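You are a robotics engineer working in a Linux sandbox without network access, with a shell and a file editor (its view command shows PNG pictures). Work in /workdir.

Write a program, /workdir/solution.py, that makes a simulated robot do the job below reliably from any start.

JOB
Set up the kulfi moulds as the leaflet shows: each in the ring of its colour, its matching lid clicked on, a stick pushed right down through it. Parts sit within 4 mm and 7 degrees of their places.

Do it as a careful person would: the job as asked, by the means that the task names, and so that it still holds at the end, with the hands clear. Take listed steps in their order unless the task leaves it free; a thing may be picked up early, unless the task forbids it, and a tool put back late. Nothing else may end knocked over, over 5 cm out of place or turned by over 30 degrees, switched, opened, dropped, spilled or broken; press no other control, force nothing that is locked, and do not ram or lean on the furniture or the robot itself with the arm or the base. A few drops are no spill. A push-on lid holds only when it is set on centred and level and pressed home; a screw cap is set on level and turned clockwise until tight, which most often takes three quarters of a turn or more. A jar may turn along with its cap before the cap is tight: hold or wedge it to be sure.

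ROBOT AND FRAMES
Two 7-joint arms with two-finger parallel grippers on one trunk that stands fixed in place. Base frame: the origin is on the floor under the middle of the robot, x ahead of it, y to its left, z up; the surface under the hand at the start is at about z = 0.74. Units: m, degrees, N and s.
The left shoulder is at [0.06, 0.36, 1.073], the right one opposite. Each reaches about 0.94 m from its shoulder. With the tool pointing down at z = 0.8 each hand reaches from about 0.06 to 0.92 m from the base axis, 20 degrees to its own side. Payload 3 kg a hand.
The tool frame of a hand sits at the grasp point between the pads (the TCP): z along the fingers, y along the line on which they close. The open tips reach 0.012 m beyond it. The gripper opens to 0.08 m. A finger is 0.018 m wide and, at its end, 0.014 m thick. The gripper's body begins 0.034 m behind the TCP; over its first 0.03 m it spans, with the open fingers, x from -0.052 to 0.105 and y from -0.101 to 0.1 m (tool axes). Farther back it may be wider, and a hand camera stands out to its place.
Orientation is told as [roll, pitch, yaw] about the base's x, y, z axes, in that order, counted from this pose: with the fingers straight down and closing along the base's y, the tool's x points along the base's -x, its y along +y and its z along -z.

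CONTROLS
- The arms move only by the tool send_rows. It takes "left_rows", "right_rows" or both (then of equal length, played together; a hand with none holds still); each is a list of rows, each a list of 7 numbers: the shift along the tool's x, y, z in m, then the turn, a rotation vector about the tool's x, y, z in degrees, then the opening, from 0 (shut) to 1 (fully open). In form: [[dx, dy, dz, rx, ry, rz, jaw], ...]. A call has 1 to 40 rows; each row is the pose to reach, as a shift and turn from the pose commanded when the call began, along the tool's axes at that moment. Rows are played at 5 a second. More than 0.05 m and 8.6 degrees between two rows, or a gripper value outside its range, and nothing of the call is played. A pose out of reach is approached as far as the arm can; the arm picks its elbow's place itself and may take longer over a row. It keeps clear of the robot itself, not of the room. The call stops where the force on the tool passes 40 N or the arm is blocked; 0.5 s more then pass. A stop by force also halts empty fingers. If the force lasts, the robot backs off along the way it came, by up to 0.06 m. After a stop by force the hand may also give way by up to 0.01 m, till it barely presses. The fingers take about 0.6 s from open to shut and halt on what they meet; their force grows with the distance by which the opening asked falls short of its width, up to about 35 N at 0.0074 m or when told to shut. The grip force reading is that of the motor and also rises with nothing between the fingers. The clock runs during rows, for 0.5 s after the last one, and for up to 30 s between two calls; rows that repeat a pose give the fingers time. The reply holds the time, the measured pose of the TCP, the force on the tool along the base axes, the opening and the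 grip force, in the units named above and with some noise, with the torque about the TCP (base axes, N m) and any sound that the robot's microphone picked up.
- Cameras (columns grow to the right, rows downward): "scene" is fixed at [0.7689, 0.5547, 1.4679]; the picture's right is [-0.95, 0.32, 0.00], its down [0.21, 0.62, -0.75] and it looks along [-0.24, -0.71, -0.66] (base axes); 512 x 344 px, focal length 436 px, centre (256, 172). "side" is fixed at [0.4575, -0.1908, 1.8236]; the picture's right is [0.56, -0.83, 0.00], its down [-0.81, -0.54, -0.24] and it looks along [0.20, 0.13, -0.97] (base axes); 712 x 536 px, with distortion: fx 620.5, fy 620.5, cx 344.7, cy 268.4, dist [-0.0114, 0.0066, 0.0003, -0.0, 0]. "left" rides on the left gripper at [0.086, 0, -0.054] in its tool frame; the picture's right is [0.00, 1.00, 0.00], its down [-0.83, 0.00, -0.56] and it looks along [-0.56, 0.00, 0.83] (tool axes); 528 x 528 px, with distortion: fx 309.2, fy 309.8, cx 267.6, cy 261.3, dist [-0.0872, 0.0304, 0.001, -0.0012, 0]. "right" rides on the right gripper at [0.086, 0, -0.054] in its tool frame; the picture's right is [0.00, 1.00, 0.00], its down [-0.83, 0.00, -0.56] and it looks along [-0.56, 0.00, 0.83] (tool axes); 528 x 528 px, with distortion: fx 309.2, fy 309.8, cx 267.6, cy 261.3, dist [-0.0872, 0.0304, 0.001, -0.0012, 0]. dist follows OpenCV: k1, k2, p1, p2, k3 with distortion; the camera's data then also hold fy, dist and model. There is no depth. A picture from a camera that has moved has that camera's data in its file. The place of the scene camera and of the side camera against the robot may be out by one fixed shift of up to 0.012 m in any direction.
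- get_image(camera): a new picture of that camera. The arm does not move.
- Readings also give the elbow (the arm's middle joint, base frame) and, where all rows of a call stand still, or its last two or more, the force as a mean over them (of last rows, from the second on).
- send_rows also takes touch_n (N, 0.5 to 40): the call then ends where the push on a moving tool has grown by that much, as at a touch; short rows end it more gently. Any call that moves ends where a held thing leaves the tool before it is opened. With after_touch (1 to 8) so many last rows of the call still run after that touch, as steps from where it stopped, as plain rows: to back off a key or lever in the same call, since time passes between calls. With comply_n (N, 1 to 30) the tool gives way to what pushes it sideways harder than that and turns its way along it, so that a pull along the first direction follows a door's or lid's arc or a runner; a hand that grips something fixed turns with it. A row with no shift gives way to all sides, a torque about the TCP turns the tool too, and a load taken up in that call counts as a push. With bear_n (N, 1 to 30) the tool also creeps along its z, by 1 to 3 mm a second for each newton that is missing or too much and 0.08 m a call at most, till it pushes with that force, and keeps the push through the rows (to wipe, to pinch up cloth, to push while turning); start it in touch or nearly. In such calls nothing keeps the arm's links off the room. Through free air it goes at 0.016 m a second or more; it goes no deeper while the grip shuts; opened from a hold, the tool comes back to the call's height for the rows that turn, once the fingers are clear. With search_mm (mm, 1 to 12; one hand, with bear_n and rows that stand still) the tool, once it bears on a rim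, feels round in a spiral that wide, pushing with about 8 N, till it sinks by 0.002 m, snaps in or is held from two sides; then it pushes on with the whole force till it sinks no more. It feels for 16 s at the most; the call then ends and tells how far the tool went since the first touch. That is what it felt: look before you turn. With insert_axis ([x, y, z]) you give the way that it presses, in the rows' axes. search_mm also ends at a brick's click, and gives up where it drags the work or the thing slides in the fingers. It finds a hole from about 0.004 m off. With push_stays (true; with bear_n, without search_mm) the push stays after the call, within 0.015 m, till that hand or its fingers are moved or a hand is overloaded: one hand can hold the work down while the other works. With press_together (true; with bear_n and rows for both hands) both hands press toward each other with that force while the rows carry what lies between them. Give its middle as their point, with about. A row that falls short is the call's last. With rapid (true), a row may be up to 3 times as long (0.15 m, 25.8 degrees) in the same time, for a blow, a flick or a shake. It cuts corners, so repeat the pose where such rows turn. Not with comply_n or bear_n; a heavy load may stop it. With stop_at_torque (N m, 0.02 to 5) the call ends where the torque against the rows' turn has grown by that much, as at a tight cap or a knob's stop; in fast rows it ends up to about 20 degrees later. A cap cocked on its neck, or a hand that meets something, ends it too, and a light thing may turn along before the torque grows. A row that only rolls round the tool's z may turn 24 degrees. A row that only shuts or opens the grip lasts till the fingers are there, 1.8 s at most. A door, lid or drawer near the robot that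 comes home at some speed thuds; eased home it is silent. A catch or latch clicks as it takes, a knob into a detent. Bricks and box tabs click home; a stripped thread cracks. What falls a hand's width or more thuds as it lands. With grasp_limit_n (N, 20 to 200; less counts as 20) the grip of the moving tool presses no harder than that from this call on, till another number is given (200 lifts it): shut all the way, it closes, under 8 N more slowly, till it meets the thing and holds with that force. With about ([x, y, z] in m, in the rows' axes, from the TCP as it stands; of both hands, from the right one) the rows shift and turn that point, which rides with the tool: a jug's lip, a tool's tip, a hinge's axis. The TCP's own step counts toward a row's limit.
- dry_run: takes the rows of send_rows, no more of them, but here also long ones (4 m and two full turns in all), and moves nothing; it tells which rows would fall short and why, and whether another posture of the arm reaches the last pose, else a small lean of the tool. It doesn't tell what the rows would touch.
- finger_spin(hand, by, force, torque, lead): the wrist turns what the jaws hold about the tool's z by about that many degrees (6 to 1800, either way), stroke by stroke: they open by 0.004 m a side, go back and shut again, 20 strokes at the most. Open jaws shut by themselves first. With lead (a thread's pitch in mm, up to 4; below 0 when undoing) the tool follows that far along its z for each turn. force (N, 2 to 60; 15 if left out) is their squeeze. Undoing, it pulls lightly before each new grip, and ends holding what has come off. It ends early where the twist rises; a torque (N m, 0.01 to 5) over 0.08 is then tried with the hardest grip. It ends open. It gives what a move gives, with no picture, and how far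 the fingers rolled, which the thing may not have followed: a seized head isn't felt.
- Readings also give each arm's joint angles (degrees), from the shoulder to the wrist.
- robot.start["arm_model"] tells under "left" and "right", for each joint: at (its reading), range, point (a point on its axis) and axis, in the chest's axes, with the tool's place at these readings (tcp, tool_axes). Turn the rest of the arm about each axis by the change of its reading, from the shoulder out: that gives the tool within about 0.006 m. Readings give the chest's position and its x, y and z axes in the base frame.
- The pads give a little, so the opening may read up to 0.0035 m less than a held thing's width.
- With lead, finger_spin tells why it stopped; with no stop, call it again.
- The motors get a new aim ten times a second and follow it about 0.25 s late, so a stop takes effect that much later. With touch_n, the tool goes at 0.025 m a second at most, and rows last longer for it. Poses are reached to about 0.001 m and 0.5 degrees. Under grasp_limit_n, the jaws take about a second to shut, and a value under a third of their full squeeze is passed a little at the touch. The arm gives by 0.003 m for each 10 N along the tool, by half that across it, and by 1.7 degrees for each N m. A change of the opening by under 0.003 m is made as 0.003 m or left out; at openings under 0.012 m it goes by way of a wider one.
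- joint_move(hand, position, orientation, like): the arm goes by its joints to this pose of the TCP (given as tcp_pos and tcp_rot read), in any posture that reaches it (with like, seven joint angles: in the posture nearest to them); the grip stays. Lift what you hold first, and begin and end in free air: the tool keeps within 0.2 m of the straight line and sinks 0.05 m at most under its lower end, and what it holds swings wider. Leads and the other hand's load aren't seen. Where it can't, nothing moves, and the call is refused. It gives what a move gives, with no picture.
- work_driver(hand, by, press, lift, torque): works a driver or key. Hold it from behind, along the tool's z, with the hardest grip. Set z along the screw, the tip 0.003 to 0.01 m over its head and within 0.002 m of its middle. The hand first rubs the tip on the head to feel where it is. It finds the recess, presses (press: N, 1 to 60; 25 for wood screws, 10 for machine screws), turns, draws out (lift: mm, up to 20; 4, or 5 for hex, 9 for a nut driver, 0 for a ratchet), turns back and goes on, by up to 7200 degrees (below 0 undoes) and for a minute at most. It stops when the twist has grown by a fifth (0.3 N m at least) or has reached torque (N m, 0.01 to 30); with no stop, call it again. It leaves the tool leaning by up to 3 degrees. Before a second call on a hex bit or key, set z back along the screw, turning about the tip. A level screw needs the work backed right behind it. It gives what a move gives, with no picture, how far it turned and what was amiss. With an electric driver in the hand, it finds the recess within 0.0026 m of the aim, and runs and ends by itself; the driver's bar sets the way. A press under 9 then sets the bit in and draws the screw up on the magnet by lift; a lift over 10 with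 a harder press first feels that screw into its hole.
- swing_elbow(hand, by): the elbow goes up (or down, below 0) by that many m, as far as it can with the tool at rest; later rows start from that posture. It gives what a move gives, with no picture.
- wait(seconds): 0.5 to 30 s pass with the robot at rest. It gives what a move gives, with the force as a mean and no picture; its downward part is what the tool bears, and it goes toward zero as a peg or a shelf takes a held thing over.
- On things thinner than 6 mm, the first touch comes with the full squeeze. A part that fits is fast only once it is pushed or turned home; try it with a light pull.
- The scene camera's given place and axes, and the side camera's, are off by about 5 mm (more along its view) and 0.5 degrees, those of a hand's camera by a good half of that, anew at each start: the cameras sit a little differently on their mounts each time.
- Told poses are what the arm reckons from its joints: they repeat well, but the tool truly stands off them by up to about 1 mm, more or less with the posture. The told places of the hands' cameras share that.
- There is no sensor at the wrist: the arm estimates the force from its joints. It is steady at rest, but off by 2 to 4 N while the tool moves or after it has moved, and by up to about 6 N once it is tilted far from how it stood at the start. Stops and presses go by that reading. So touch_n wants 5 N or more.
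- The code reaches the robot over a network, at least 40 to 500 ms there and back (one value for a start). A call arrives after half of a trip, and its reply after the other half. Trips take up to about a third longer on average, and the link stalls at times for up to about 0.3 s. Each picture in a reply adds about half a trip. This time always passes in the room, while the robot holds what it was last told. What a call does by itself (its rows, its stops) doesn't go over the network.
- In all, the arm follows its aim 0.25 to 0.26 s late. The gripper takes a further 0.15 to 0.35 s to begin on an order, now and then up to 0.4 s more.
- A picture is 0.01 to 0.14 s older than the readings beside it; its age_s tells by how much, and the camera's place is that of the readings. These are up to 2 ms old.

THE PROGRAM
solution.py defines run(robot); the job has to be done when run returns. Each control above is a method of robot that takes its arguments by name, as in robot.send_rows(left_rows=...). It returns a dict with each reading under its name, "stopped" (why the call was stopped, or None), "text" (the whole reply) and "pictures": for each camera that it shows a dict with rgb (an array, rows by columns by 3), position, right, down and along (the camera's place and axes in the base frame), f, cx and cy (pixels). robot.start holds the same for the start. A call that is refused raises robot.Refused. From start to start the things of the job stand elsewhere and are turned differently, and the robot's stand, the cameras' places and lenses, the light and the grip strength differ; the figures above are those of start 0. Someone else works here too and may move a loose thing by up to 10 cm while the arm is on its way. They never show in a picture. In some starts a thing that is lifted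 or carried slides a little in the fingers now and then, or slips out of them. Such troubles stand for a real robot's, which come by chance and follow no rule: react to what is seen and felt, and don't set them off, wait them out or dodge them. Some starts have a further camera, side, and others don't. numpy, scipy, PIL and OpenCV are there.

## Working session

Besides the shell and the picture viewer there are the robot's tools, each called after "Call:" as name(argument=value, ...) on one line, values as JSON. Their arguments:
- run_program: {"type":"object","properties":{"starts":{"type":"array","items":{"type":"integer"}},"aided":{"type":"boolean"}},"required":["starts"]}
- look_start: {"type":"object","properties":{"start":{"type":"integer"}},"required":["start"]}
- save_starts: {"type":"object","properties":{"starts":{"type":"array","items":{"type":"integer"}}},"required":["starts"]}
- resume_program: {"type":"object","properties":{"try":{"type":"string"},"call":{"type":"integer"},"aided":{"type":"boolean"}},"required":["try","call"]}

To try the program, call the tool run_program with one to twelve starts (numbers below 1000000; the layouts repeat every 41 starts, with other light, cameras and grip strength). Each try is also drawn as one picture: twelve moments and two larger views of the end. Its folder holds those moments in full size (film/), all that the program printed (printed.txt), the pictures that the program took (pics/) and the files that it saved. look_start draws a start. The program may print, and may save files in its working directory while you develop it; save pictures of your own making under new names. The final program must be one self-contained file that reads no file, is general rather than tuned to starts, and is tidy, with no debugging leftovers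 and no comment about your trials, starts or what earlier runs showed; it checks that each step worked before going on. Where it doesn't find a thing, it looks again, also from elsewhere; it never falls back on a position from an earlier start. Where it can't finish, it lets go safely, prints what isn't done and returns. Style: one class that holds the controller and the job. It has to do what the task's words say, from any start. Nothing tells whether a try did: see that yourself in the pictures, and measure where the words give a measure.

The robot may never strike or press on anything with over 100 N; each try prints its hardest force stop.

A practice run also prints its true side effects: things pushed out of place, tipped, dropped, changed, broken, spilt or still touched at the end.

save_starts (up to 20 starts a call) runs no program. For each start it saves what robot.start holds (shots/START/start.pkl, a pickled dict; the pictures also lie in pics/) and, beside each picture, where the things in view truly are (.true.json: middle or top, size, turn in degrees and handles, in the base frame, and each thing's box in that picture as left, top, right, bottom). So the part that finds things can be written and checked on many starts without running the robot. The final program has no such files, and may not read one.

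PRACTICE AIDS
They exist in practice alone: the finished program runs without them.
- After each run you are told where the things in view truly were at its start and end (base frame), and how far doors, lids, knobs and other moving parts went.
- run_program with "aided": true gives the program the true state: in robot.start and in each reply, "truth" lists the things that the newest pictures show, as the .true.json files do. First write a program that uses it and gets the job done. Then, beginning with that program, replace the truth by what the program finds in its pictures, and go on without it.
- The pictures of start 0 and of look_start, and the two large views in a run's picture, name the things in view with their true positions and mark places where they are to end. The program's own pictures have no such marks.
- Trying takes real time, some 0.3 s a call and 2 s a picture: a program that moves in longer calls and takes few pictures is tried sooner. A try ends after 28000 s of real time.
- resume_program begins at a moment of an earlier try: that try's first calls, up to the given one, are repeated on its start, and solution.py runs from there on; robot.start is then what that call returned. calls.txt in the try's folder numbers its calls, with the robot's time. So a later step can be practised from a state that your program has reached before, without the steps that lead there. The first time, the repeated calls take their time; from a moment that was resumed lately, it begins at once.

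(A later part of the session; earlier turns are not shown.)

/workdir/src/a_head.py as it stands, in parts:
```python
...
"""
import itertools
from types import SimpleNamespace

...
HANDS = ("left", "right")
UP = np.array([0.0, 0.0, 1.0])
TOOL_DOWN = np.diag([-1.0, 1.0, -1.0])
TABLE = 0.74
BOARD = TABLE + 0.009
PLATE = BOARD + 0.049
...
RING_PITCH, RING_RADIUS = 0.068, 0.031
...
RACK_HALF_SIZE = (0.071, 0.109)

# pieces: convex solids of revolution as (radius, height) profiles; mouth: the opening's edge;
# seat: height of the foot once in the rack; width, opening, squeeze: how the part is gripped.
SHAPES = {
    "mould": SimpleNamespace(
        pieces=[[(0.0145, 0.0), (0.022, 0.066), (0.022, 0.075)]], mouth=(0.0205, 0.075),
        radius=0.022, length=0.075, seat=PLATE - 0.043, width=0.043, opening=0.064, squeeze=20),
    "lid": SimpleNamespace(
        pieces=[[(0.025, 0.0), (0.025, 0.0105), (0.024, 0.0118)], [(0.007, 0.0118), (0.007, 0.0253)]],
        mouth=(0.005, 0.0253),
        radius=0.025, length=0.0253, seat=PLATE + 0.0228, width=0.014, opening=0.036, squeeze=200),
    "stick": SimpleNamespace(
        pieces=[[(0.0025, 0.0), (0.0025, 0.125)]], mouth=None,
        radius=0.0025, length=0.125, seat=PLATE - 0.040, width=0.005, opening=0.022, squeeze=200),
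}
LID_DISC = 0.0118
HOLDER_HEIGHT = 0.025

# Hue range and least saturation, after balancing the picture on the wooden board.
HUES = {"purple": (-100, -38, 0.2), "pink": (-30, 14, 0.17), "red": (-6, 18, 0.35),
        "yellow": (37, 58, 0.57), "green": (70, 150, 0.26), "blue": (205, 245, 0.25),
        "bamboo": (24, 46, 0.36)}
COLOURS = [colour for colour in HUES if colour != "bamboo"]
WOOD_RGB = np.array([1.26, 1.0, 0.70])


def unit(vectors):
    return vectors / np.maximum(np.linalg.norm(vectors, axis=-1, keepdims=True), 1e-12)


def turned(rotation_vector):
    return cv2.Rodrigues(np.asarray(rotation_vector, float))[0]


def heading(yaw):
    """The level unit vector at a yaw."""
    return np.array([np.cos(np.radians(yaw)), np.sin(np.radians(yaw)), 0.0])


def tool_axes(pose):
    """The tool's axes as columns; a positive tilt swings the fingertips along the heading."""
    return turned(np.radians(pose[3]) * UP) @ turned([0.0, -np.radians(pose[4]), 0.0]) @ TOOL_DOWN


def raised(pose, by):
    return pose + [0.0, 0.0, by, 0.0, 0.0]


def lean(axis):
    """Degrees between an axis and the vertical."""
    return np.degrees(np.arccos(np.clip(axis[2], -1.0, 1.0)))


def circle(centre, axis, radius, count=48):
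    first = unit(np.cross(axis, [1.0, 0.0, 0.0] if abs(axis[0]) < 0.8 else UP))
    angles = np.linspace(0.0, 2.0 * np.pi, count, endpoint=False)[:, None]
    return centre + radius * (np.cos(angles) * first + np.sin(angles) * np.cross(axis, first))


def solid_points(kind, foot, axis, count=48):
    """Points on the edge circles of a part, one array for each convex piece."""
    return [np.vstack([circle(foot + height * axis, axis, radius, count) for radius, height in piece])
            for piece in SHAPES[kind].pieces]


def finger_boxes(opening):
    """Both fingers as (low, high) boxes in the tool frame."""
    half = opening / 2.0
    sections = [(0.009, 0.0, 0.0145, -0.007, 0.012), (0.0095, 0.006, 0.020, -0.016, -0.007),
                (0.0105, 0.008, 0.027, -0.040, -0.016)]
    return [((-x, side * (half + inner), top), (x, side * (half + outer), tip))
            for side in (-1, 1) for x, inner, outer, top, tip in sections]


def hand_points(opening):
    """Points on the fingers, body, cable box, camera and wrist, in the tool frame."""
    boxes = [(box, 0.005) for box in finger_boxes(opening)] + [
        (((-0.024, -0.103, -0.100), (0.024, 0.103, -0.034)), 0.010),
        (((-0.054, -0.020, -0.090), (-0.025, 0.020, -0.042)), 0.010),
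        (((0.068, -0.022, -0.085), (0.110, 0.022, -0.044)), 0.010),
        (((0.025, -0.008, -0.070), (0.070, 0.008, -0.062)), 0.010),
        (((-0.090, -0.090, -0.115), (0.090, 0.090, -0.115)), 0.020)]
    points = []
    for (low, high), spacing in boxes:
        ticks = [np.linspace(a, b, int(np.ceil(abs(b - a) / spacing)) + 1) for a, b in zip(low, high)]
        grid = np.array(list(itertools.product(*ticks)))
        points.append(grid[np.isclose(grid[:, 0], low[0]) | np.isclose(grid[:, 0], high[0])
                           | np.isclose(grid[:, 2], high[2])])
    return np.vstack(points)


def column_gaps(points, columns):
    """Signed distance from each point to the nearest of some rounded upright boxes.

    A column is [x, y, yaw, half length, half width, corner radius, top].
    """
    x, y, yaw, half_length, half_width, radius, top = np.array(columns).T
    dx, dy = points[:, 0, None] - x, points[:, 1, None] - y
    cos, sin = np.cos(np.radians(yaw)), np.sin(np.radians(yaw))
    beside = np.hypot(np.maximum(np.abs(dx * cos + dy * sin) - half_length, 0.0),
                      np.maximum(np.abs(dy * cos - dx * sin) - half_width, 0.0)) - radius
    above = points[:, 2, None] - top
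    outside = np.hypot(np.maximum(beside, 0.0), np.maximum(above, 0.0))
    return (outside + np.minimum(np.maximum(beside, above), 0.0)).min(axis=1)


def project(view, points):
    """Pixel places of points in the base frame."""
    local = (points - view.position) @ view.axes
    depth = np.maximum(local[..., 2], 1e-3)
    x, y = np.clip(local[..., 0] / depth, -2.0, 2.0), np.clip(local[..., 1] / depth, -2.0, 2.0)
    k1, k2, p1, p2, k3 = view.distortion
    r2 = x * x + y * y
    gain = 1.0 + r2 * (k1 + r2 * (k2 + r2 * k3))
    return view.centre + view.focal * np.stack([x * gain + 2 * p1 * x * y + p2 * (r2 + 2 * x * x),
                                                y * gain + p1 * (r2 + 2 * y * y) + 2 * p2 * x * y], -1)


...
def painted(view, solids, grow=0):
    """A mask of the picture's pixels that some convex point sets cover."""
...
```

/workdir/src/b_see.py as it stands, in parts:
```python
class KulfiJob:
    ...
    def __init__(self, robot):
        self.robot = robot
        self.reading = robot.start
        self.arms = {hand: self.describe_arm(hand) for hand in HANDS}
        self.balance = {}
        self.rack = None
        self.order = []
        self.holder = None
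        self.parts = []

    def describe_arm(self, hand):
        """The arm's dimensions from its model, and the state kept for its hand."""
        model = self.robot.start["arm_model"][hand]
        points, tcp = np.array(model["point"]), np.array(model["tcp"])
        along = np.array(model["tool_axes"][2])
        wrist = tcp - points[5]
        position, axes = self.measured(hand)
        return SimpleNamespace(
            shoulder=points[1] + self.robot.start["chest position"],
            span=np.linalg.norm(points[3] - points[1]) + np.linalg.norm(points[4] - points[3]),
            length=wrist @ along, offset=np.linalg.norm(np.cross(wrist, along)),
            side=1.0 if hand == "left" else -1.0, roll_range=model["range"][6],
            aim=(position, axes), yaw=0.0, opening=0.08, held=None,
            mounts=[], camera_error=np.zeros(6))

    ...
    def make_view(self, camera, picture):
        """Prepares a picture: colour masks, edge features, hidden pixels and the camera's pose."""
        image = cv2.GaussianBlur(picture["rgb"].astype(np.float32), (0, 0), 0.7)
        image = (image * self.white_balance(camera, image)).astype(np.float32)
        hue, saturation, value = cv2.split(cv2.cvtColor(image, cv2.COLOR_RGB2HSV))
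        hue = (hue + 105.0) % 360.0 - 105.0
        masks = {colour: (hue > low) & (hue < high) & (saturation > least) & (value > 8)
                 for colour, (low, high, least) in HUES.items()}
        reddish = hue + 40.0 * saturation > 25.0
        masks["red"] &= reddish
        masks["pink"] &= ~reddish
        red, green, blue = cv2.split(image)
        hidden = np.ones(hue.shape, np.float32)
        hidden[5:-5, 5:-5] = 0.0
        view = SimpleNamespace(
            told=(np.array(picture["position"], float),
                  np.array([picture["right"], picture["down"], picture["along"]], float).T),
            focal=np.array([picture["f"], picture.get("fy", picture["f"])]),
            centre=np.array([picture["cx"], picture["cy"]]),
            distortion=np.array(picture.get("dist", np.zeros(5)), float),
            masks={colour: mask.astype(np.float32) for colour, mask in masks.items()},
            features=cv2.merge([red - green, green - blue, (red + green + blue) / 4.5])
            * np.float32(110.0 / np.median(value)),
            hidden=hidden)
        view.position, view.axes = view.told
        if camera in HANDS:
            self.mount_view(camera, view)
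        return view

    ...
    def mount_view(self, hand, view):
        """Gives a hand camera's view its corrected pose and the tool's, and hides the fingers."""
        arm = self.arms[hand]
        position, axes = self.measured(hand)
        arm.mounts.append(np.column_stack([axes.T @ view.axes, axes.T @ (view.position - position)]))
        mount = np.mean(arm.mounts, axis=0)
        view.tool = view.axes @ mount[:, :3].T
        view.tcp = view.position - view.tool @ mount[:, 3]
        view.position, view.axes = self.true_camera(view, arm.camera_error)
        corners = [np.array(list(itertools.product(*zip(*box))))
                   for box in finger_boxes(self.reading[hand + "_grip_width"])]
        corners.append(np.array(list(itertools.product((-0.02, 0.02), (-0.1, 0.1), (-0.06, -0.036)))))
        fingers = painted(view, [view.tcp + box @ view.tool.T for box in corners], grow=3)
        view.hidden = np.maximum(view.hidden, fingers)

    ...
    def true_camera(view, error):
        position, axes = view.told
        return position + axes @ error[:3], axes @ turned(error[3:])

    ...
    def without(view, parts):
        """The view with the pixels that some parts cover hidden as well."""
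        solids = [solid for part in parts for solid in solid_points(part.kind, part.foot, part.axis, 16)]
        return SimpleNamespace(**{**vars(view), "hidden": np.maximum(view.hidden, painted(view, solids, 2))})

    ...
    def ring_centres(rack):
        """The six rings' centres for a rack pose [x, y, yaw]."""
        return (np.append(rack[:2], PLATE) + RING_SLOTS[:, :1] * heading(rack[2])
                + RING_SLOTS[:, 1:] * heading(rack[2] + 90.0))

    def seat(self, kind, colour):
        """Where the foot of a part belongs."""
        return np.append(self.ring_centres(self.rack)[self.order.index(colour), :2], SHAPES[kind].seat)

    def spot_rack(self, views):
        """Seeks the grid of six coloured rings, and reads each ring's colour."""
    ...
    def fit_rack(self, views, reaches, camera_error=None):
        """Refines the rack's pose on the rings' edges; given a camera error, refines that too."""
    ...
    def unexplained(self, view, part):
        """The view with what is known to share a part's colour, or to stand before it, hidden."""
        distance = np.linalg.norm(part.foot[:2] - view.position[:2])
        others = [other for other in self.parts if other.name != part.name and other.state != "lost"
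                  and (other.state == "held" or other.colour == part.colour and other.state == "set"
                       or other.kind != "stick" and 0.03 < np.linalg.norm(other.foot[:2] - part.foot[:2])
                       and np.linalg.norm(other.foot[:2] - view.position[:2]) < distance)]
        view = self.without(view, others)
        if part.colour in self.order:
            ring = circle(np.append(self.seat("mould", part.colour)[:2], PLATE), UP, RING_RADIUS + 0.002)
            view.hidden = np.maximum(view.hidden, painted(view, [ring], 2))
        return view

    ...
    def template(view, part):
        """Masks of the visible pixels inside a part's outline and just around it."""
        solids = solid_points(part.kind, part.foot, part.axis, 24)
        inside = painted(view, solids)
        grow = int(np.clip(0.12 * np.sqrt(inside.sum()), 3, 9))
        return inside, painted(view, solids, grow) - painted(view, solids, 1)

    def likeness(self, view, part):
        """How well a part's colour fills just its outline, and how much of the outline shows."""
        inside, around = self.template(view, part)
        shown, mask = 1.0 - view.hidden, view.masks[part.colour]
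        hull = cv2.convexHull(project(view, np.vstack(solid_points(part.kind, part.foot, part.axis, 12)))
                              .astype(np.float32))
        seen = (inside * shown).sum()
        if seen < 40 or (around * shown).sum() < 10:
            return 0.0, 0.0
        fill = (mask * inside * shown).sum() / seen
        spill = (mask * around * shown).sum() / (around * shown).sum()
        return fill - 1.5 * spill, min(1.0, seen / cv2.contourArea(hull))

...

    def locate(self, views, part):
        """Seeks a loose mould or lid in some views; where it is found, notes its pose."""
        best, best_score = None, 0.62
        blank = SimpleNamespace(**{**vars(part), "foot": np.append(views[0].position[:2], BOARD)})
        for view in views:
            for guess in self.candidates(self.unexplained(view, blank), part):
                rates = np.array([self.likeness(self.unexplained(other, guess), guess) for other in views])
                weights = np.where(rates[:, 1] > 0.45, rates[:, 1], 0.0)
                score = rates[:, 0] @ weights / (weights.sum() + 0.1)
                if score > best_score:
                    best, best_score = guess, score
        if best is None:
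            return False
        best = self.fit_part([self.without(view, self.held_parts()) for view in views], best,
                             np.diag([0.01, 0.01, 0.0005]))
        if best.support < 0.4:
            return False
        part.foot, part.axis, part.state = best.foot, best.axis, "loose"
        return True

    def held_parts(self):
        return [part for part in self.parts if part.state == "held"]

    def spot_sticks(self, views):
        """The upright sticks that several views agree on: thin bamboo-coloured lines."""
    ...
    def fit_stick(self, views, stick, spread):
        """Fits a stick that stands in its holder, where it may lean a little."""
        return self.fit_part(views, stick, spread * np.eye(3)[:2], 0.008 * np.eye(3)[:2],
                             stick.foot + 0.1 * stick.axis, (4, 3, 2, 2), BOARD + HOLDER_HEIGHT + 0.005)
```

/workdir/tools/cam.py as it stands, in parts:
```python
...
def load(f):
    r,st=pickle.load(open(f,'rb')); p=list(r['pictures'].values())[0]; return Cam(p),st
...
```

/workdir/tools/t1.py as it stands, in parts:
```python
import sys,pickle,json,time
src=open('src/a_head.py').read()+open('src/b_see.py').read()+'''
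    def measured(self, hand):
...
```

```bash
cd /workdir; python3 - <<'E'
import pickle,numpy as np
for s in range(0,40,3):
    st=pickle.load(open(f'shots/{s}/start.pkl','rb'))
    print(s,st['left_tcp_pos'],st['left_tcp_rot'],st['right_tcp_pos'],st['right_tcp_rot'],list(st['pictures']),st['chest position'],st['left_grip_width'])
print([k for k in st]); print(st['arm_model']['left']['range'],st['arm_model']['right']['range'])
E
cat runs/005_start0/printed.txt | cut -c1-300 | head -60; cat tools/sheet.py
```

```text
0 [0.6495, 0.2076, 1.0586] [0.0, 0.0, 0.0] [0.4685, -0.344, 1.0707] [0.0, 0.0, -0.1] ['scene', 'right', 'left', 'side'] [-0.0, 0.0, 1.073] 0.08
3 [0.574, 0.2338, 1.0402] [0.0, 0.0, 0.0] [0.476, -0.2672, 1.0947] [0.0, 0.0, 0.0] ['scene', 'right', 'left', 'side'] [-0.0001, -0.0001, 1.073] 0.0799
6 [0.5496, 0.3241, 1.0468] [0.0, 0.0, 0.0] [0.5227, -0.1991, 1.0826] [-0.1, 0.1, -0.1] ['scene', 'right', 'left', 'side'] [0.0001, -0.0, 1.073] 0.0801
9 [0.5575, 0.1447, 1.0166] [0.0, 0.0, 0.0] [0.4656, -0.2632, 1.0651] [0.1, 0.0, -0.1] ['scene', 'right', 'left', 'side'] [-0.0001, 0.0001, 1.0732] 0.0801
12 [0.62, 0.2019, 1.0525] [0.0, 0.0, 0.0] [0.4637, -0.2592, 1.0197] [0.0, 0.0, 0.0] ['scene', 'right', 'left', 'side'] [-0.0002, 0.0001, 1.0731] 0.0801
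15 [0.4446, 0.2597, 1.0826] [0.0, 0.0, 0.0] [0.5953, -0.2353, 1.0027] [0.0, 0.0, 0.1] ['scene', 'right', 'left', 'side'] [0.0003, 0.0001, 1.073] 0.08
18 [0.5864, 0.3211, 1.0481] [0.1, 0.0, 0.0] [0.4867, -0.178, 1.0452] [0.0, 0.1, -0.1] ['scene', 'right', 'left', 'side'] [0.0, -0.0001, 1.073] 0.08
21 [0.558, 0.1523, 1.0394] [0.0, 0.0, 0.0] [0.4581, -0.3072, 1.0255] [0.0, 0.0, 0.0] ['scene', 'right', 'left', 'side'] [0.0001, 0.0001, 1.0731] 0.0801
24 [0.6523, 0.1985, 1.0552] [0.0, 0.0, 0.0] [0.47, -0.2814, 1.0791] [-0.1, 0.2, 0.2] ['scene', 'right', 'left', 'side'] [0.0, 0.0002, 1.073] 0.08
27 [0.5585, 0.3473, 1.0067] [0.0, 0.0, 0.0] [0.605, -0.1592, 1.0312] [0.0, 0.0, 0.1] ['scene', 'right', 'left', 'side'] [-0.0001, -0.0001, 1.073] 0.0801
30 [0.5316, 0.2914, 1.0053] [0.0, 0.0, 0.0] [0.5302, -0.2782, 1.0549] [0.0, 0.0, 0.0] ['scene', 'right', 'left', 'side'] [-0.0001, -0.0, 1.0731] 0.08
33 [0.4995, 0.1395, 1.0834] [0.0, 0.0, 0.0] [0.55, -0.2768, 1.0443] [0.0, 0.0, 0.1] ['scene', 'right', 'left', 'side'] [-0.0, -0.0, 1.0729] 0.08
36 [0.5076, 0.2153, 1.1045] [0.0, 0.0, 0.0] [0.6233, -0.2844, 1.018] [0.0, 0.0, 0.1] ['scene', 'right', 'left', 'side'] [-0.0001, -0.0, 1.073] 0.0801
39 [0.5627, 0.1948, 0.9954] [0.0, 0.0, 0.1] [0.5316, -0.2087, 1.0174] [0.0, 0.0, 0.0] ['scene', 'right', 'left', 'side'] [0.0, -0.0, 1.0731] 0.08
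['stopped', 'text', 'time_s', 'left_tcp_pos', 'left_tcp_rot', 'left_contact_force', 'left_ft_torque', 'left_grip_width', 'left_grasp_force', 'left_joint angles', 'left_elbow', 'right_tcp_pos', 'right_tcp_rot', 'right_contact_force', 'right_ft_torque', 'right_grip_width', 'right_grasp_force', 'right_joint angles', 'right_elbow', 'chest position', 'chest axes', 'pictures', 'arm_model']
[[-164.0, 164.0], [-99.0, 99.0], [-164.0, 164.0], [6.0, 174.0], [-164.0, 164.0], [-33.0, 179.0], [-209.0, 119.0]] [[-164.0, 164.0], [-99.0, 99.0], [-164.0, 164.0], [6.0, 174.0], [-164.0, 164.0], [-33.0, 179.0], [-209.0, 119.0]]
lid [0.7011, -0.1588, 0.8482] [-1.7, 0.4, 12.6] None
lid [0.7013, -0.159, 0.8479] [-2.9, -0.2, 16.1] None
lid [0.7011, -0.1591, 0.8469] [-3.0, -0.9, 17.2] None
   extra ['heard: snap'] ['stopped', 'text', 'time_s', "right joints allow a turn about the tool's z of", 'chest position', 'chest axes', 'heard', 'truth', 'pictures']
lid [0.7013, -0.159, 0.8468] [-5.2, -0.8, 20.8] None
lid [0.7016, -0.1589, 0.8468] [-6.1, -1.1, 22.6] None
lid [0.7015, -0.1588, 0.8467] [-5.5, -1.8, 25.9] None
lid [0.7017, -0.1586, 0.8467] [-6.0, -2.1, 27.6] None
lid [0.7019, -0.1584, 0.8464] [-6.6, -2.1, 29.1] None
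lid [0.7019, -0.1583, 0.8458] [-6.7, -1.0, 30.9] None
lid [0.702, -0.1582, 0.8457] [-8.1, -1.5, 34.5] None
    yellow mould [0.701, -0.158, 0.792] 1 [0.754, 0.83]
    yellow mould lid [0.702, -0.158, 0.833] 1 [0.82, 0.846]
up [0.702, -0.1582, 0.8458] [-6.1, -0.7, 29.1] None
up [0.7019, -0.1582, 0.8458] [-3.9, 0.1, 23.4] None
up [0.7018, -0.1583, 0.8459] [-1.7, 0.9, 17.6] None
up [0.7013, -0.1589, 0.8461] [-0.7, 1.1, 12.4] None
up [0.7011, -0.159, 0.8462] [-0.5, 1.0, 6.8] None
up [0.7, -0.1592, 0.8462] [-0.4, 0.7, 3.1] None
up [0.6999, -0.1594, 0.8482] [0.1, 0.5, 0.8] None
up [0.6998, -0.1597, 0.8512] [-0.9, -0.4, -0.4] None
up [0.6998, -0.1593, 0.8539] [-0.3, 0.2, -0.5] None
up [0.6999, -0.1594, 0.8572] [-1.0, 1.3, -0.1] None
up [0.6997, -0.1596, 0.86] [-1.4, 1.7, 0.5] None
    yellow mould [0.699, -0.159, 0.806] 1 [0.768, 0.844]
    yellow mould lid [0.7, -0.159, 0.847] 1 [0.834, 0.86]
{'stopped': None, 'text': 'every row is in reach', 'every row is in reach': '', 'truth': [{'name': 'red mould', 'centre': [0.843, 0.001, 0.786], 'size': [0.044, 0.044, 0.075], 'yaw': 79.0, 'tilt': 0, 'foot_top_z': [0.749, 0.824]}, {'name': 'bamboo stick', 'centre': [0.816, -0.06, 0.811], 'size': [0.
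{'stopped': None, 'text': 'right hand would fall short: row 1 (row 1: the arm is stretched; short by 0.249 m and 0.0 degrees; no clear posture reaches the last pose from here)', 'right hand would fall short': 'row 1 (row 1: the arm is stretched; short by 0.249 m and 0.0 degrees; no clear posture rea
{'stopped': None, 'text': 'right hand would fall short: row 2, 3 (row 2: the arm is stretched; short by 0.049 m and 0.0 degrees; no clear posture reaches the last pose from here)', 'right hand would fall short': 'row 2, 3 (row 2: the arm is stretched; short by 0.049 m and 0.0 degrees; no clear postu
import sys, cv2, numpy as np
def sheet(paths, out, cols=3, scale=1.0, labels=None):
    ims=[]
    for i,p in enumerate(paths):
        im=cv2.imread(p) if isinstance(p,str) else p
        if im is None: continue
        im=cv2.resize(im,None,fx=scale,fy=scale,interpolation=cv2.INTER_AREA if scale<1 else cv2.INTER_CUBIC)
        lab=labels[i] if labels else (p if isinstance(p,str) else str(i))
        cv2.putText(im,lab[-40:],(3,14),0,0.45,(0,255,255),1)
        ims.append(im)
    h=max(i.shape[0] for i in ims); w=max(i.shape[1] for i in ims)
    rows=(len(ims)+cols-1)//cols
    S=np.zeros((rows*h,cols*w,3),np.uint8)
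    for k,im in enumerate(ims):
        r,c=divmod(k,cols); S[r*h:r*h+im.shape[0],c*w:c*w+im.shape[1]]=im
    cv2.imwrite(out,S)
if __name__=='__main__':
    sheet(sys.argv[4:],sys.argv[1],int(sys.argv[2]),float(sys.argv[3]))
```

```bash
cd /workdir; python3 tools/sheet.py view/inhand.png 4 0.75 runs/004_start0/pics/0{12,16,23,32,37,40,70,74,81,86}_right.png runs/004_start0/pics/13{2,6}_right.png
```

```text
(no output)
```

View /workdir/view/inhand.png

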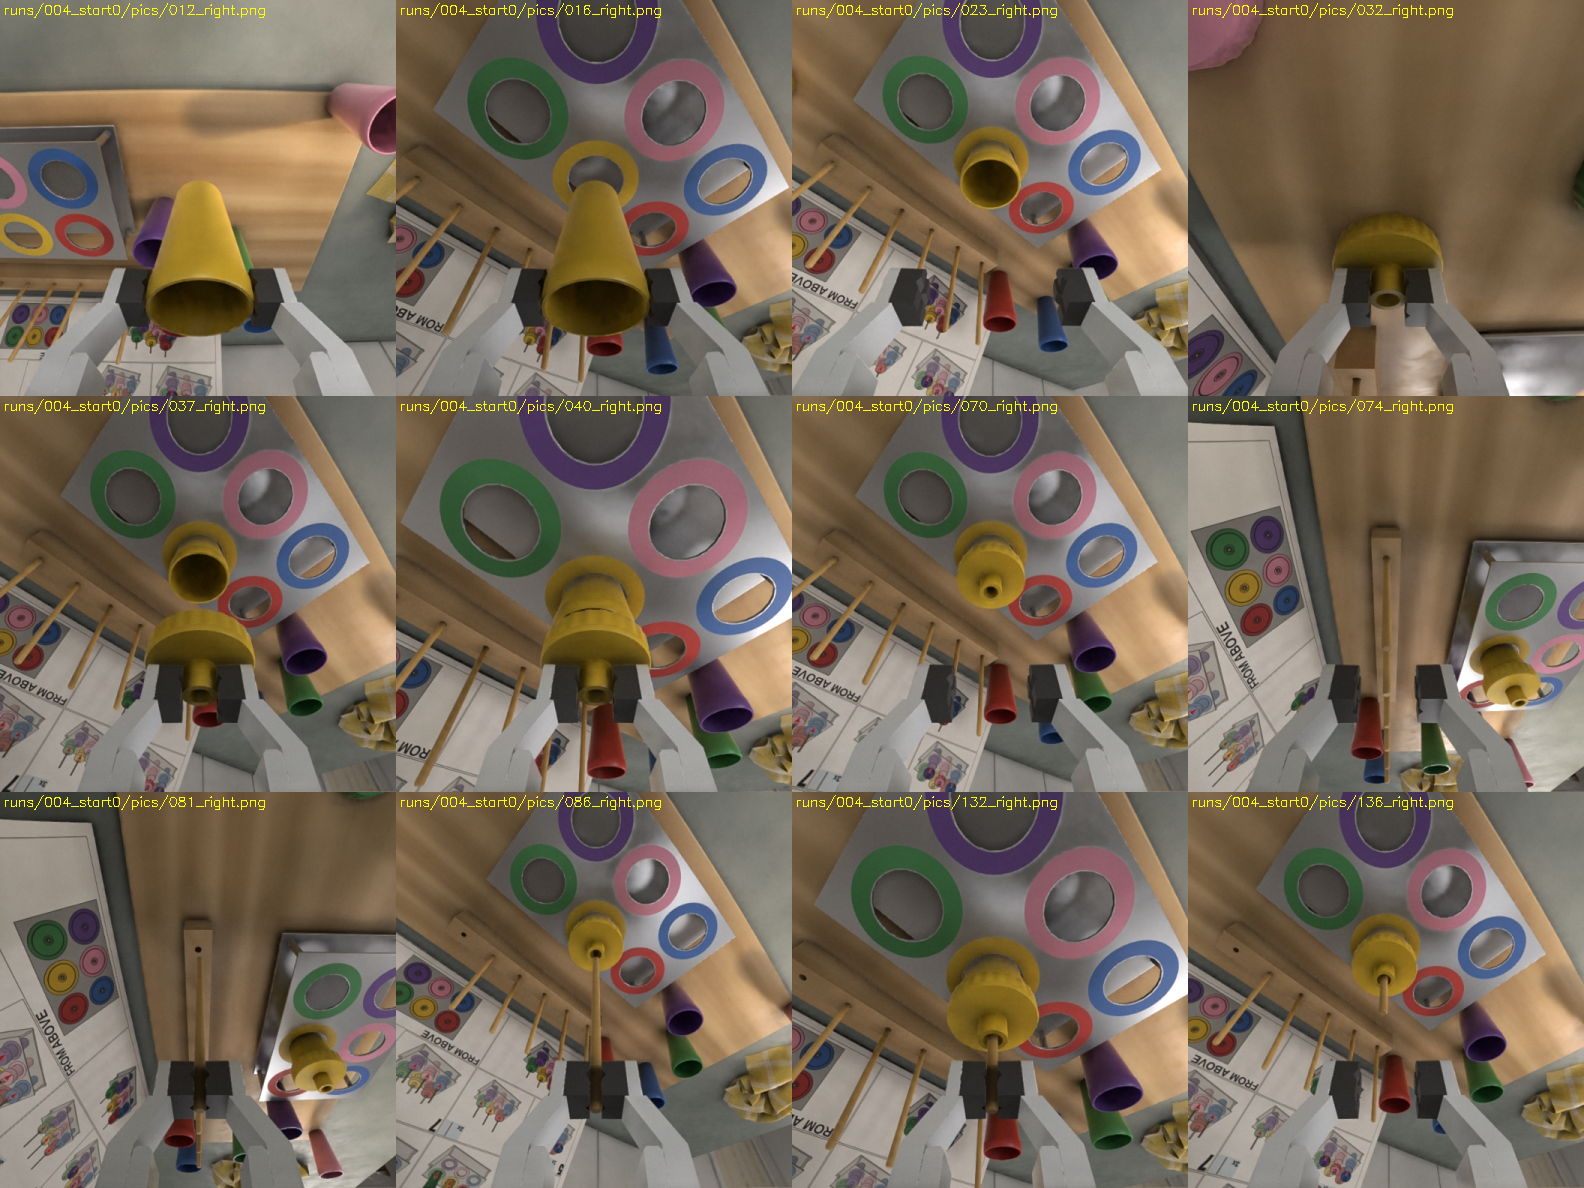

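```bash
cd /workdir; cat > src/c_move.py <<'E'

    # ---------------------------------------------------------------- motion

    def measured(self, hand):
        """The tool's position, and its axes as columns."""
        turn = Rotation.from_euler("xyz", self.reading[hand + "_tcp_rot"], degrees=True)
        return np.array(self.reading[hand + "_tcp_pos"]), turn.as_matrix() @ TOOL_DOWN

    def pose(self, hand):
        position, axes = self.measured(hand)
        yaw = np.degrees(np.arctan2(-axes[0, 1], axes[1, 1]))
        yaw += 360.0 * round((self.arms[hand].yaw - yaw) / 360.0)
        return np.array([*position, yaw, np.degrees(np.arctan2(axes[:, 2] @ heading(yaw), -axes[2, 2]))])

    def push(self, hand):
        """The upward force on the tool."""
        return self.reading[hand + "_contact_force"][2]

    def send(self, hand, rows, **options):
        """Plays rows of shift and turn, and tells whether they were stopped."""
        arm = self.arms[hand]
        rows = [[*map(float, row), arm.opening / FULL_OPENING] for row in rows]
        self.reading = self.robot.send_rows(**{hand + "_rows": rows}, **options)
        arm.yaw = self.pose(hand)[3]
        if arm.held:
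            part = arm.held
            self.carry_along(hand, *self.measured(hand))
            if self.reading[hand + "_grip_width"] < 0.5 * SHAPES[part.kind].width:
                arm.held, part.state = None, "lost"
                raise RuntimeError("it slipped out of the fingers")
        return bool(self.reading["stopped"])

    def carry_along(self, hand, position, axes):
        """Places the held part according to a pose of the tool."""
        arm = self.arms[hand]
        arm.held.foot, arm.held.axis = position + axes @ arm.grip[0], axes @ arm.grip[1]

    def follow(self, hand, way, step=0.035):
        """Moves through free air along some poses, and checks that the last one is reached."""
        poses = [self.pose(hand)]
        for goal in way:
            change = goal - poses[-1]
            count = max(np.linalg.norm(change[:3]) / step, np.linalg.norm(change[3:]) / 8.0, 1.0)
            poses.extend(np.linspace(poses[-1], goal, int(np.ceil(count)) + 1)[1:])
        poses = poses[1:] + poses[-1:]
        while poses:
            (position, axes), yaw = self.measured(hand), self.pose(hand)[3]
            batch = list(itertools.takewhile(lambda pose: abs(pose[3] - yaw) < 130.0, poses[:40]))
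            poses = poses[len(batch):]
            if self.send(hand, [[*(axes.T @ (pose[:3] - position)),
                                 *Rotation.from_matrix(axes.T @ tool_axes(pose)).as_rotvec(degrees=True)]
                                for pose in batch], grasp_limit_n=self.arms[hand].squeeze):
                raise RuntimeError("the arm was stopped on its way")
        miss = self.pose(hand) - way[-1]
        if np.linalg.norm(miss[:3]) > 0.005 or np.abs(miss[3:]).max() > 3.0:
            raise RuntimeError("the arm fell short")

    def shift(self, hand, vector, step=0.005, **options):
        """Shifts the commanded pose without turning it, and tells whether that was stopped."""
        count = int(np.clip(np.ceil(np.linalg.norm(vector) / step), 1, 38))
        local = self.measured(hand)[1].T @ vector
        shares = np.minimum(np.arange(1, count + 3) / count, 1.0)
        return self.send(hand, [[*(share * local), 0.0, 0.0, 0.0] for share in shares], **options)

    def travel(self, hand, goal):
        """Goes up, across and down to a pose, with the other hand out of the way."""
        for other in HANDS:
            if other != hand and not self.arms[other].parked:
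                self.park(other)
        self.arms[hand].parked = False
        self.go_over(hand, goal)

    def park(self, hand):
        self.go_over(hand, np.array([0.40, 0.45 * self.arms[hand].side, 1.05, 0.0, 0.0]))
        self.arms[hand].parked = True

    def go_over(self, hand, goal):
        start = self.pose(hand)
        change = goal - start
        count = int(np.ceil(max(np.linalg.norm(change[:2]) / 0.032, np.linalg.norm(change[3:]) / 7.5, 1.0)))
        way = np.linspace(start, goal, count + 1)
        height = max(self.clear_height(hand, pose) for pose in way)
        way[:, 2] = np.linspace(max(start[2], height), max(goal[2], height), count + 1)
        if way[0, 2] > start[2] + 0.004:
            self.follow(hand, [self.within_reach(hand, way[0])], step=0.025)
        self.follow(hand, [self.within_reach(hand, pose) for pose in way[1:]])
        if way[-1, 2] > goal[2] + 0.001:
            self.follow(hand, [self.within_reach(hand, goal)], step=0.025)

    def grip(self, hand, part):
        """Shuts the fingers on a part, and checks that they hold it."""
        arm, shape = self.arms[hand], SHAPES[part.kind]
        arm.opening, arm.squeeze = 0.0, shape.squeeze
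        for _ in range(3):
            self.send(hand, np.zeros((5, 6)), grasp_limit_n=arm.squeeze)
            if self.reading[hand + "_grasp_force"] > 14.0:
                break
        if abs(self.reading[hand + "_grip_width"] - shape.width) > min(0.005, 0.5 * shape.width):
            self.release(hand, shape.opening)
            raise RuntimeError("the fingers did not close on it")
        position, axes = self.measured(hand)
        foot, axis = axes.T @ (part.foot - position), axes.T @ part.axis
        arm.held, part.state = part, "held"
        arm.grip = (foot * [1.0, 0.0, 1.0], unit(axis * [1.0, 0.0, 1.0]))

    def release(self, hand, opening):
        arm = self.arms[hand]
        if arm.held:
            arm.held.state, arm.held = "loose", None
        arm.opening = opening
        for _ in range(3):
            self.send(hand, np.zeros((3, 6)))
            if self.reading[hand + "_grip_width"] > opening - 0.002:
                return

    # ---------------------------------------------------------------- planning

    def stretch(self, hand, pose):
        """How far a pose takes the wrist from the shoulder, less the arm's full span."""
        arm, along = self.arms[hand], tool_axes(pose)[:, 2]
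        reach = pose[:3] - arm.length * along - arm.shoulder
        return np.linalg.norm(reach - arm.offset * unit(reach - (reach @ along) * along)) - arm.span

    def within_reach(self, hand, pose):
        """The pose, drawn toward the shoulder as far as needed."""
        inward = np.append(unit((self.arms[hand].shoulder - pose[:3])[:2]), np.zeros(3))
        for _ in range(3):
            pose = pose + inward * max(self.stretch(hand, pose) + SPARE_REACH, 0.0)
        return pose

    def bearing(self, hand, point):
        offset = point[:2] - self.arms[hand].shoulder[:2]
        return np.degrees(np.arctan2(offset[1], offset[0]))

    def obstacles(self, ignored=()):
        """The board, the rack, the fixtures and all parts but the named ones, as columns."""
        columns = [[0.0, 0.0, 0.0, 2.0, 2.0, 0.0, BOARD]] + self.fixtures
        if self.rack is not None:
            columns.append([*self.rack, *RACK_HALF_SIZE, 0.0, PLATE])
        for part in self.parts:
            if part.state in ("loose", "set") and part.name not in ignored:
                shape = SHAPES[part.kind]
                half = part.axis * shape.length / 2.0
                top = part.foot[2] + half[2] + abs(half[2]) + shape.radius * np.linalg.norm(part.axis[:2])
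                columns.append([*(part.foot + half)[:2], np.degrees(np.arctan2(half[1], half[0])),
                                np.linalg.norm(half[:2]), 0.0, shape.radius, top])
        return columns

    def clear_height(self, hand, pose):
        """The least height at which the hand and its load pass safely over all beneath a pose."""
        arm = self.arms[hand]
        points = [hand_points(arm.opening or self.reading[hand + "_grip_width"])]
        if arm.held:
            points += solid_points(arm.held.kind, *arm.grip, 12)
        points = pose[:3] + np.vstack(points) @ tool_axes(pose).T
        beside, above = column_offsets(points, self.obstacles())
        over_moulds = points[:, 2].min() - BOARD - SHAPES["mould"].length
        return pose[2] + TRAVEL_GAP - min(above[beside < TRAVEL_GAP].min(), over_moulds)

    def pose_cost(self, hand, pose, opening, columns, rise):
        """How awkward a working pose is, to be reached from a height rise above it."""
        arm = self.arms[hand]
        spare = -max(self.stretch(hand, pose), self.stretch(hand, raised(pose, rise)))
        roll = arm.side * (pose[3] - self.bearing(hand, pose))
        margin = 12.0 + 1.2 * abs(pose[4] * np.sin(np.radians(roll)))
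        if spare < SPARE_REACH or not arm.roll_range[0] + margin < roll < arm.roll_range[1] - margin:
            return np.inf
        beside, above = column_offsets(pose[:3] + hand_points(opening) @ tool_axes(pose).T, columns)
        gap = np.hypot(np.maximum(beside, 0.0), np.maximum(above, 0.0)).min()
        if gap < 0.002:
            return np.inf
        return (0.012 / min(gap, 0.016)) ** 2 + max(0.0, 0.035 - spare) / 0.01 + abs(roll) / 120.0

    @staticmethod
    def grasp_pose(part, yaw, tilt):
        """The pose for taking a standing part by its top end."""
        shape = SHAPES[part.kind]
        tips = 0.012 * np.cos(np.radians(tilt)) + 0.009 * abs(np.sin(np.radians(tilt)))
        return np.array([*(part.foot + (shape.length - shape.overlap + tips) * part.axis), yaw, tilt])

    @staticmethod
    def holding_pose(grip, foot, yaw):
        """The pose that holds a gripped part upright with its foot at a place."""
        pose = np.array([0.0, 0.0, 0.0, yaw, np.degrees(np.arctan2(-grip[1][0], -grip[1][2]))])
        pose[:3] = foot - tool_axes(pose) @ grip[0]
        return pose

    def grasp_cost(self, hand, part, pose):
        cost = self.pose_cost(hand, pose, SHAPES[part.kind].opening, self.obstacles([part.name]), HOVER)
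        if part.kind == "stick":
            cost += 2.0 * np.sin(np.radians(pose[3] - self.holder_yaw)) ** 4
        return cost + abs(pose[3] - self.arms[hand].yaw) / 240.0

    def best_placing(self, hand, part, grip, foot, yaw_before):
        """The cost and yaw of the easiest way to set a gripped part down."""
        shape = SHAPES[part.kind]
        columns = self.obstacles([other.name for other in self.parts if other.ring == part.ring
                                  and other.state == "set"] + [part.name])
        return min((self.pose_cost(hand, self.holding_pose(grip, foot, yaw), shape.release, columns, shape.rise)
                    + abs(yaw - yaw_before) / 240.0, yaw) for yaw in YAWS)

    def plan(self, part):
        """Chooses the hand and the grasp that make taking and setting a part easiest."""
        best = (np.inf, None, None)
        for tilt, hand in itertools.product(TILTS, HANDS):
            cost = abs(tilt) / 8.0 + 0.7 * self.arms[hand].parked
            if cost > best[0]:
                continue
            taking, yaw = min((self.grasp_cost(hand, part, self.grasp_pose(part, yaw, tilt)), yaw) for yaw in YAWS)
            if cost + taking < best[0]:
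                pose = self.grasp_pose(part, yaw, tilt)
                grip = (tool_axes(pose).T @ (part.foot - pose[:3]), tool_axes(pose).T @ part.axis)
                cost += taking + self.best_placing(hand, part, grip, self.seat(part), yaw)[0]
                if cost < best[0]:
                    best = (cost, hand, pose)
        if best[1] is None:
            raise RuntimeError("no hand can take it to its place")
        return best[1:]
E
cat > src/d_job.py <<'E'

    # ---------------------------------------------------------------- finding things

    def look_at(self, hand, point, yaw, tilt=-12.0, height=0.30):
        """Takes a picture with the point in the clear part of the hand camera's view."""
        pose = np.array([point[0], point[1], BOARD + height, yaw, tilt])
        pose[:3] -= heading(yaw) * (height * np.tan(np.radians(20.0 + tilt)) - 0.086)
        if not self.arms[hand].held:
            self.arms[hand].opening = FULL_OPENING
        self.travel(hand, pose)
        return self.look(hand)

    def nearer_hand(self, point):
        return min(HANDS, key=lambda hand: np.linalg.norm(point[:2] - self.arms[hand].shoulder[:2])
                   + 0.08 * self.arms[hand].parked)

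    def find_rack(self, views):
        """Seeks the rack in the given views, and then from above several places."""
        places = [np.array([0.68, y]) for y in (0.0, -0.25, 0.25, -0.45, 0.45)]
        while not self.spot_rack(views):
            if not places:
                raise RuntimeError("the rack was not found")
            views = [self.look_at(self.nearer_hand(places[0]), places.pop(0), 0.0)]

    def calibrate(self, hand):
        """Finds how a hand's camera really sits, from views of the rings at three yaws."""
        arm = self.arms[hand]
        for _ in range(3):
            facing = self.bearing(hand, self.rack)
            views = [self.look_at(hand, self.rack, facing + arm.side * turn, 0.0, height)
                     for turn, height in ((-100.0, 0.19), (-20.0, 0.23), (60.0, 0.19))]
            if self.fit_rack(views, (12, 8, 4, 3, 2, 2), arm.camera_error):
                return views
            self.find_rack(views)
        raise RuntimeError("the rack's rings could not be made out")

    def survey(self):
        """Finds the rack and all parts, and calibrates both hand cameras."""
        self.find_rack([self.make_view(hand, self.robot.start["pictures"][hand]) for hand in HANDS])
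        self.parts = [SimpleNamespace(name=f"{colour} ring's {kind}", kind=kind, ring=ring, state="lost",
                                      colour="bamboo" if kind == "stick" else colour, foot=None, axis=UP)
                      for kind in SHAPES for ring, colour in enumerate(self.order)]
        views = []
        for hand in reversed(HANDS):
            self.calibrate(hand)
            side = self.arms[hand].side
            views.append(self.look_at(hand, self.rack[:2] + [0.13, 0.04 * side], -30.0 * side, 0.0, 0.25))
            views.append(self.look_at(hand, self.rack[:2] + [0.07, 0.24 * side], 0.0))
        self.note_sticks(views)
        for part in self.parts:
            if part.kind != "stick":
                self.locate(views, part)

    def note_sticks(self, views):
        """Hands the sticks seen in the holder to the rings that need one, from right to left."""
        found = sorted(self.spot_sticks(views), key=lambda stick: stick.foot[1])
        wanted = [part for part in self.parts if part.kind == "stick" and part.state in ("loose", "lost")]
        for part, stick in itertools.zip_longest(wanted, found[:len(wanted)]):
            part.state = "loose" if stick else "lost"
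            if stick:
                part.foot, part.axis = stick.foot, stick.axis
        if len(found) > 3 and not self.fixtures:
            first, last = found[0].foot, found[-1].foot
            self.holder_yaw = yaw = np.degrees(np.arctan2(first[0] - last[0], last[1] - first[1]))
            middle = (first + last) / 2.0
            self.fixtures = [[*middle[:2], yaw, 0.014, 0.12, 0.0, BOARD + HOLDER_HEIGHT]] + [
                [*(middle + (0.185 + 0.024 * step) * heading(yaw))[:2], yaw, 0.1, 0.22, 0.0,
                 TABLE + 0.04 * (step + 1)] for step in range(7)]

    def search(self, part):
        """Looks for a lost part: where it was last, and then all over the board."""
        places = [self.rack[:2] + offset for offset in SEARCH_OFFSETS]
        if part.foot is not None:
            places = [part.foot[:2]] + sorted(places, key=lambda place: np.linalg.norm(place - part.foot[:2]))
        for place in places:
            hand = self.nearer_hand(place)
            views = []
            for turn in (-35.0, 35.0):
                views.append(self.look_at(hand, place, self.bearing(hand, place) + turn))
            if part.kind == "stick":
                self.note_sticks(views)
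            else:
                self.locate(views, part)
            if part.state != "lost":
                return
        raise RuntimeError("it was not found")

    def refresh(self, view):
        """Checks the loose moulds and lids against a view, and follows those that were moved."""
        for part in self.parts:
            if part.kind != "stick" and part.state in ("loose", "lost"):
                score, share = (0.0, 0.0) if part.state == "lost" else self.likeness(self.unexplained(view, part), part)
                if share < 0.5 or score < 0.5:
                    near = 0.14 if part.state == "loose" else np.inf
                    if not self.locate([view], part, near) and share > 0.8:
                        part.state = "lost"

    def sight(self, hand, part):
        """Looks at a loose part from the hand above it; true if it is still where it was."""
        view, before = self.look(hand), part.foot
        self.refresh(view)
        if part.state == "loose":
            if part.kind == "stick":
                fitted = self.fit_stick([view], part, 0.002)
            else:
                fitted = self.fit_part([view], part, np.diag([0.004, 0.004, 0.0003]))
            if fitted.support > 0.4:
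                part.foot, part.axis = fitted.foot, fitted.axis
            else:
                part.state = "lost"
        return part.state == "loose" and np.linalg.norm(part.foot - before) < 0.008

    # ---------------------------------------------------------------- taking a part

    def fetch(self, part):
        """Takes a part, looking at it twice on the way down, and lifts it."""
        shape = SHAPES[part.kind]
        for _ in range(5):
            if part.state == "lost":
                self.search(part)
            hand, pose = self.plan(part)
            self.arms[hand].opening = shape.opening
            self.travel(hand, raised(pose, HOVER))
            if self.approach(hand, part, pose[3], pose[4]):
                self.grip(hand, part)
                self.shift(hand, (0.04 if part.kind == "stick" else 0.015) * UP, step=0.008)
                return
        raise RuntimeError("it could not be approached")

    def approach(self, hand, part, yaw, tilt):
        """Lowers the open fingers round a part; false if the scene has changed."""
        def clear():
            return self.sight(hand, part) and self.grasp_cost(hand, part, self.grasp_pose(part, yaw, tilt)) < np.inf

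        if not clear():
            return False
        self.follow(hand, [raised(self.grasp_pose(part, yaw, tilt), SHAPES[part.kind].overlap + 0.014)], step=0.02)
        if not clear():
            return False
        offset = self.grasp_pose(part, yaw, tilt)[:3] - self.measured(hand)[0]
        if self.shift(hand, offset, touch_n=8.0):
            self.shift(hand, 0.04 * UP, step=0.01)
            return False
        return True

    # ---------------------------------------------------------------- setting a part

    def beneath(self, part):
        """The part that this one goes onto or into, if any."""
        index = [other.name for other in self.parts].index(part.name) - len(self.order)
        return self.parts[index] if index >= 0 else None

    def entry(self, part):
        """The middle of the opening at which a part's foot enters."""
        base = self.beneath(part)
        if base is None:
            return self.ring_centres(self.rack)[part.ring]
        return base.foot + SHAPES[base.kind].length * base.axis

    def feel_grip(self, hand, view):
        """Measures how the held part sits between the fingers."""
        arm = self.arms[hand]
        across, closing, along = view.tool.T
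        fitted = self.fit_part([view], arm.held, [0.001 * across, 0.0005 * closing, 0.003 * along],
                               [0.04 * closing, 0.005 * across], view.tcp, (12, 8, 4, 2, 2))
        if fitted.support < 0.35:
            raise RuntimeError("its place in the fingers could not be made out")
        arm.grip = (view.tool.T @ (fitted.foot - view.tcp), view.tool.T @ fitted.axis)
        self.carry_along(hand, view.tcp, view.tool)

    def fit_seated(self, views, part):
        """Fits a part that stands in the rack, where it can only lean a little."""
        views = [self.without(view, self.in_front(view, part)) for view in views]
        pivot = self.ring_centres(self.rack)[part.ring]
        return self.fit_part(views, part, np.diag([0.001, 0.001, 0.0004]), 0.02 * np.eye(3)[:2], pivot,
                             (6, 4, 2, 2), PLATE + 0.012)

    def in_front(self, view, part):
        """The held parts, and those in the rack that may hide some of this one."""
        def distance(other):
            return np.linalg.norm(other.foot[:2] - view.position[:2])

        return self.held_parts() + [other for other in self.parts if other.state == "set"
                                    and other.ring != part.ring and distance(other) < distance(part)]

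    def sight_entry(self, view, part):
        """Measures the opening for a held part."""
        base = self.beneath(part)
        if base is None:
            placed = [other for other in self.parts if other.state in ("held", "set")]
            if not self.fit_rack([self.without(view, placed)], (8, 4, 2, 2)):
                raise RuntimeError("the rack is not where it was")
            return
        fitted = self.fit_seated([view], base)
        if fitted.support < 0.4:
            raise RuntimeError(f"the {base.name} is not where it was")
        base.foot, base.axis = fitted.foot, fitted.axis

    def line_up(self, hand, part):
        """Brings the held part upright just over its opening; returns the level shift still due."""
        arm, shape = self.arms[hand], SHAPES[part.kind]
        cost, yaw = self.best_placing(hand, part, arm.grip, self.seat(part), arm.yaw)
        if cost == np.inf:
            raise RuntimeError("there is no room for the hand at its place")
        self.travel(hand, self.holding_pose(arm.grip, self.entry(part) + shape.hover * UP, yaw))
        view = self.look(hand)
        self.feel_grip(hand, view)
        self.sight_entry(view, part)
        for _ in range(4):
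            self.follow(hand, [self.holding_pose(arm.grip, self.entry(part) + 0.008 * UP, yaw)], step=0.015)
            self.feel_grip(hand, self.look(hand))
            offset = (self.entry(part) - part.foot) * [1.0, 1.0, 0.0]
            if np.linalg.norm(offset) < 0.002 and lean(part.axis) < 1.5:
                return offset
        raise RuntimeError("it could not be lined up")

    def lower_to_touch(self, hand, part, height):
        """Lowers the held part till it touches or its foot is at a height; true on a touch."""
        return self.shift(hand, (height - part.foot[2]) * UP, step=0.004, touch_n=6.0)

    def seat_mould(self, hand, part):
        seat = SHAPES["mould"].seat
        self.lower_to_touch(hand, part, seat - 0.005)
        return part.foot[2] < seat + 0.003

    def click_lid(self, hand, part):
        """Presses the lid harder step by step till it snaps."""
        seat, slack, pressed = SHAPES["lid"].seat, self.push(hand), 0.0
        self.lower_to_touch(hand, part, seat - 0.004)
        clicked = "snap" in self.reading.get("heard", "")
        while not clicked and part.foot[2] < seat + 0.0045 and self.push(hand) - slack < 30.0 and pressed < 0.03:
            pressed += 0.003
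            stopped = self.shift(hand, -0.003 * UP, step=0.001)
            clicked = "snap" in self.reading.get("heard", "")
            if stopped:
                break
        self.unload(hand, slack)
        return clicked

    def push_stick(self, hand, part):
        """Pushes the stick through the lid till it stands on the mould's bottom."""
        seat, slack, mouth = SHAPES["stick"].seat, self.push(hand), self.entry(part)[2]
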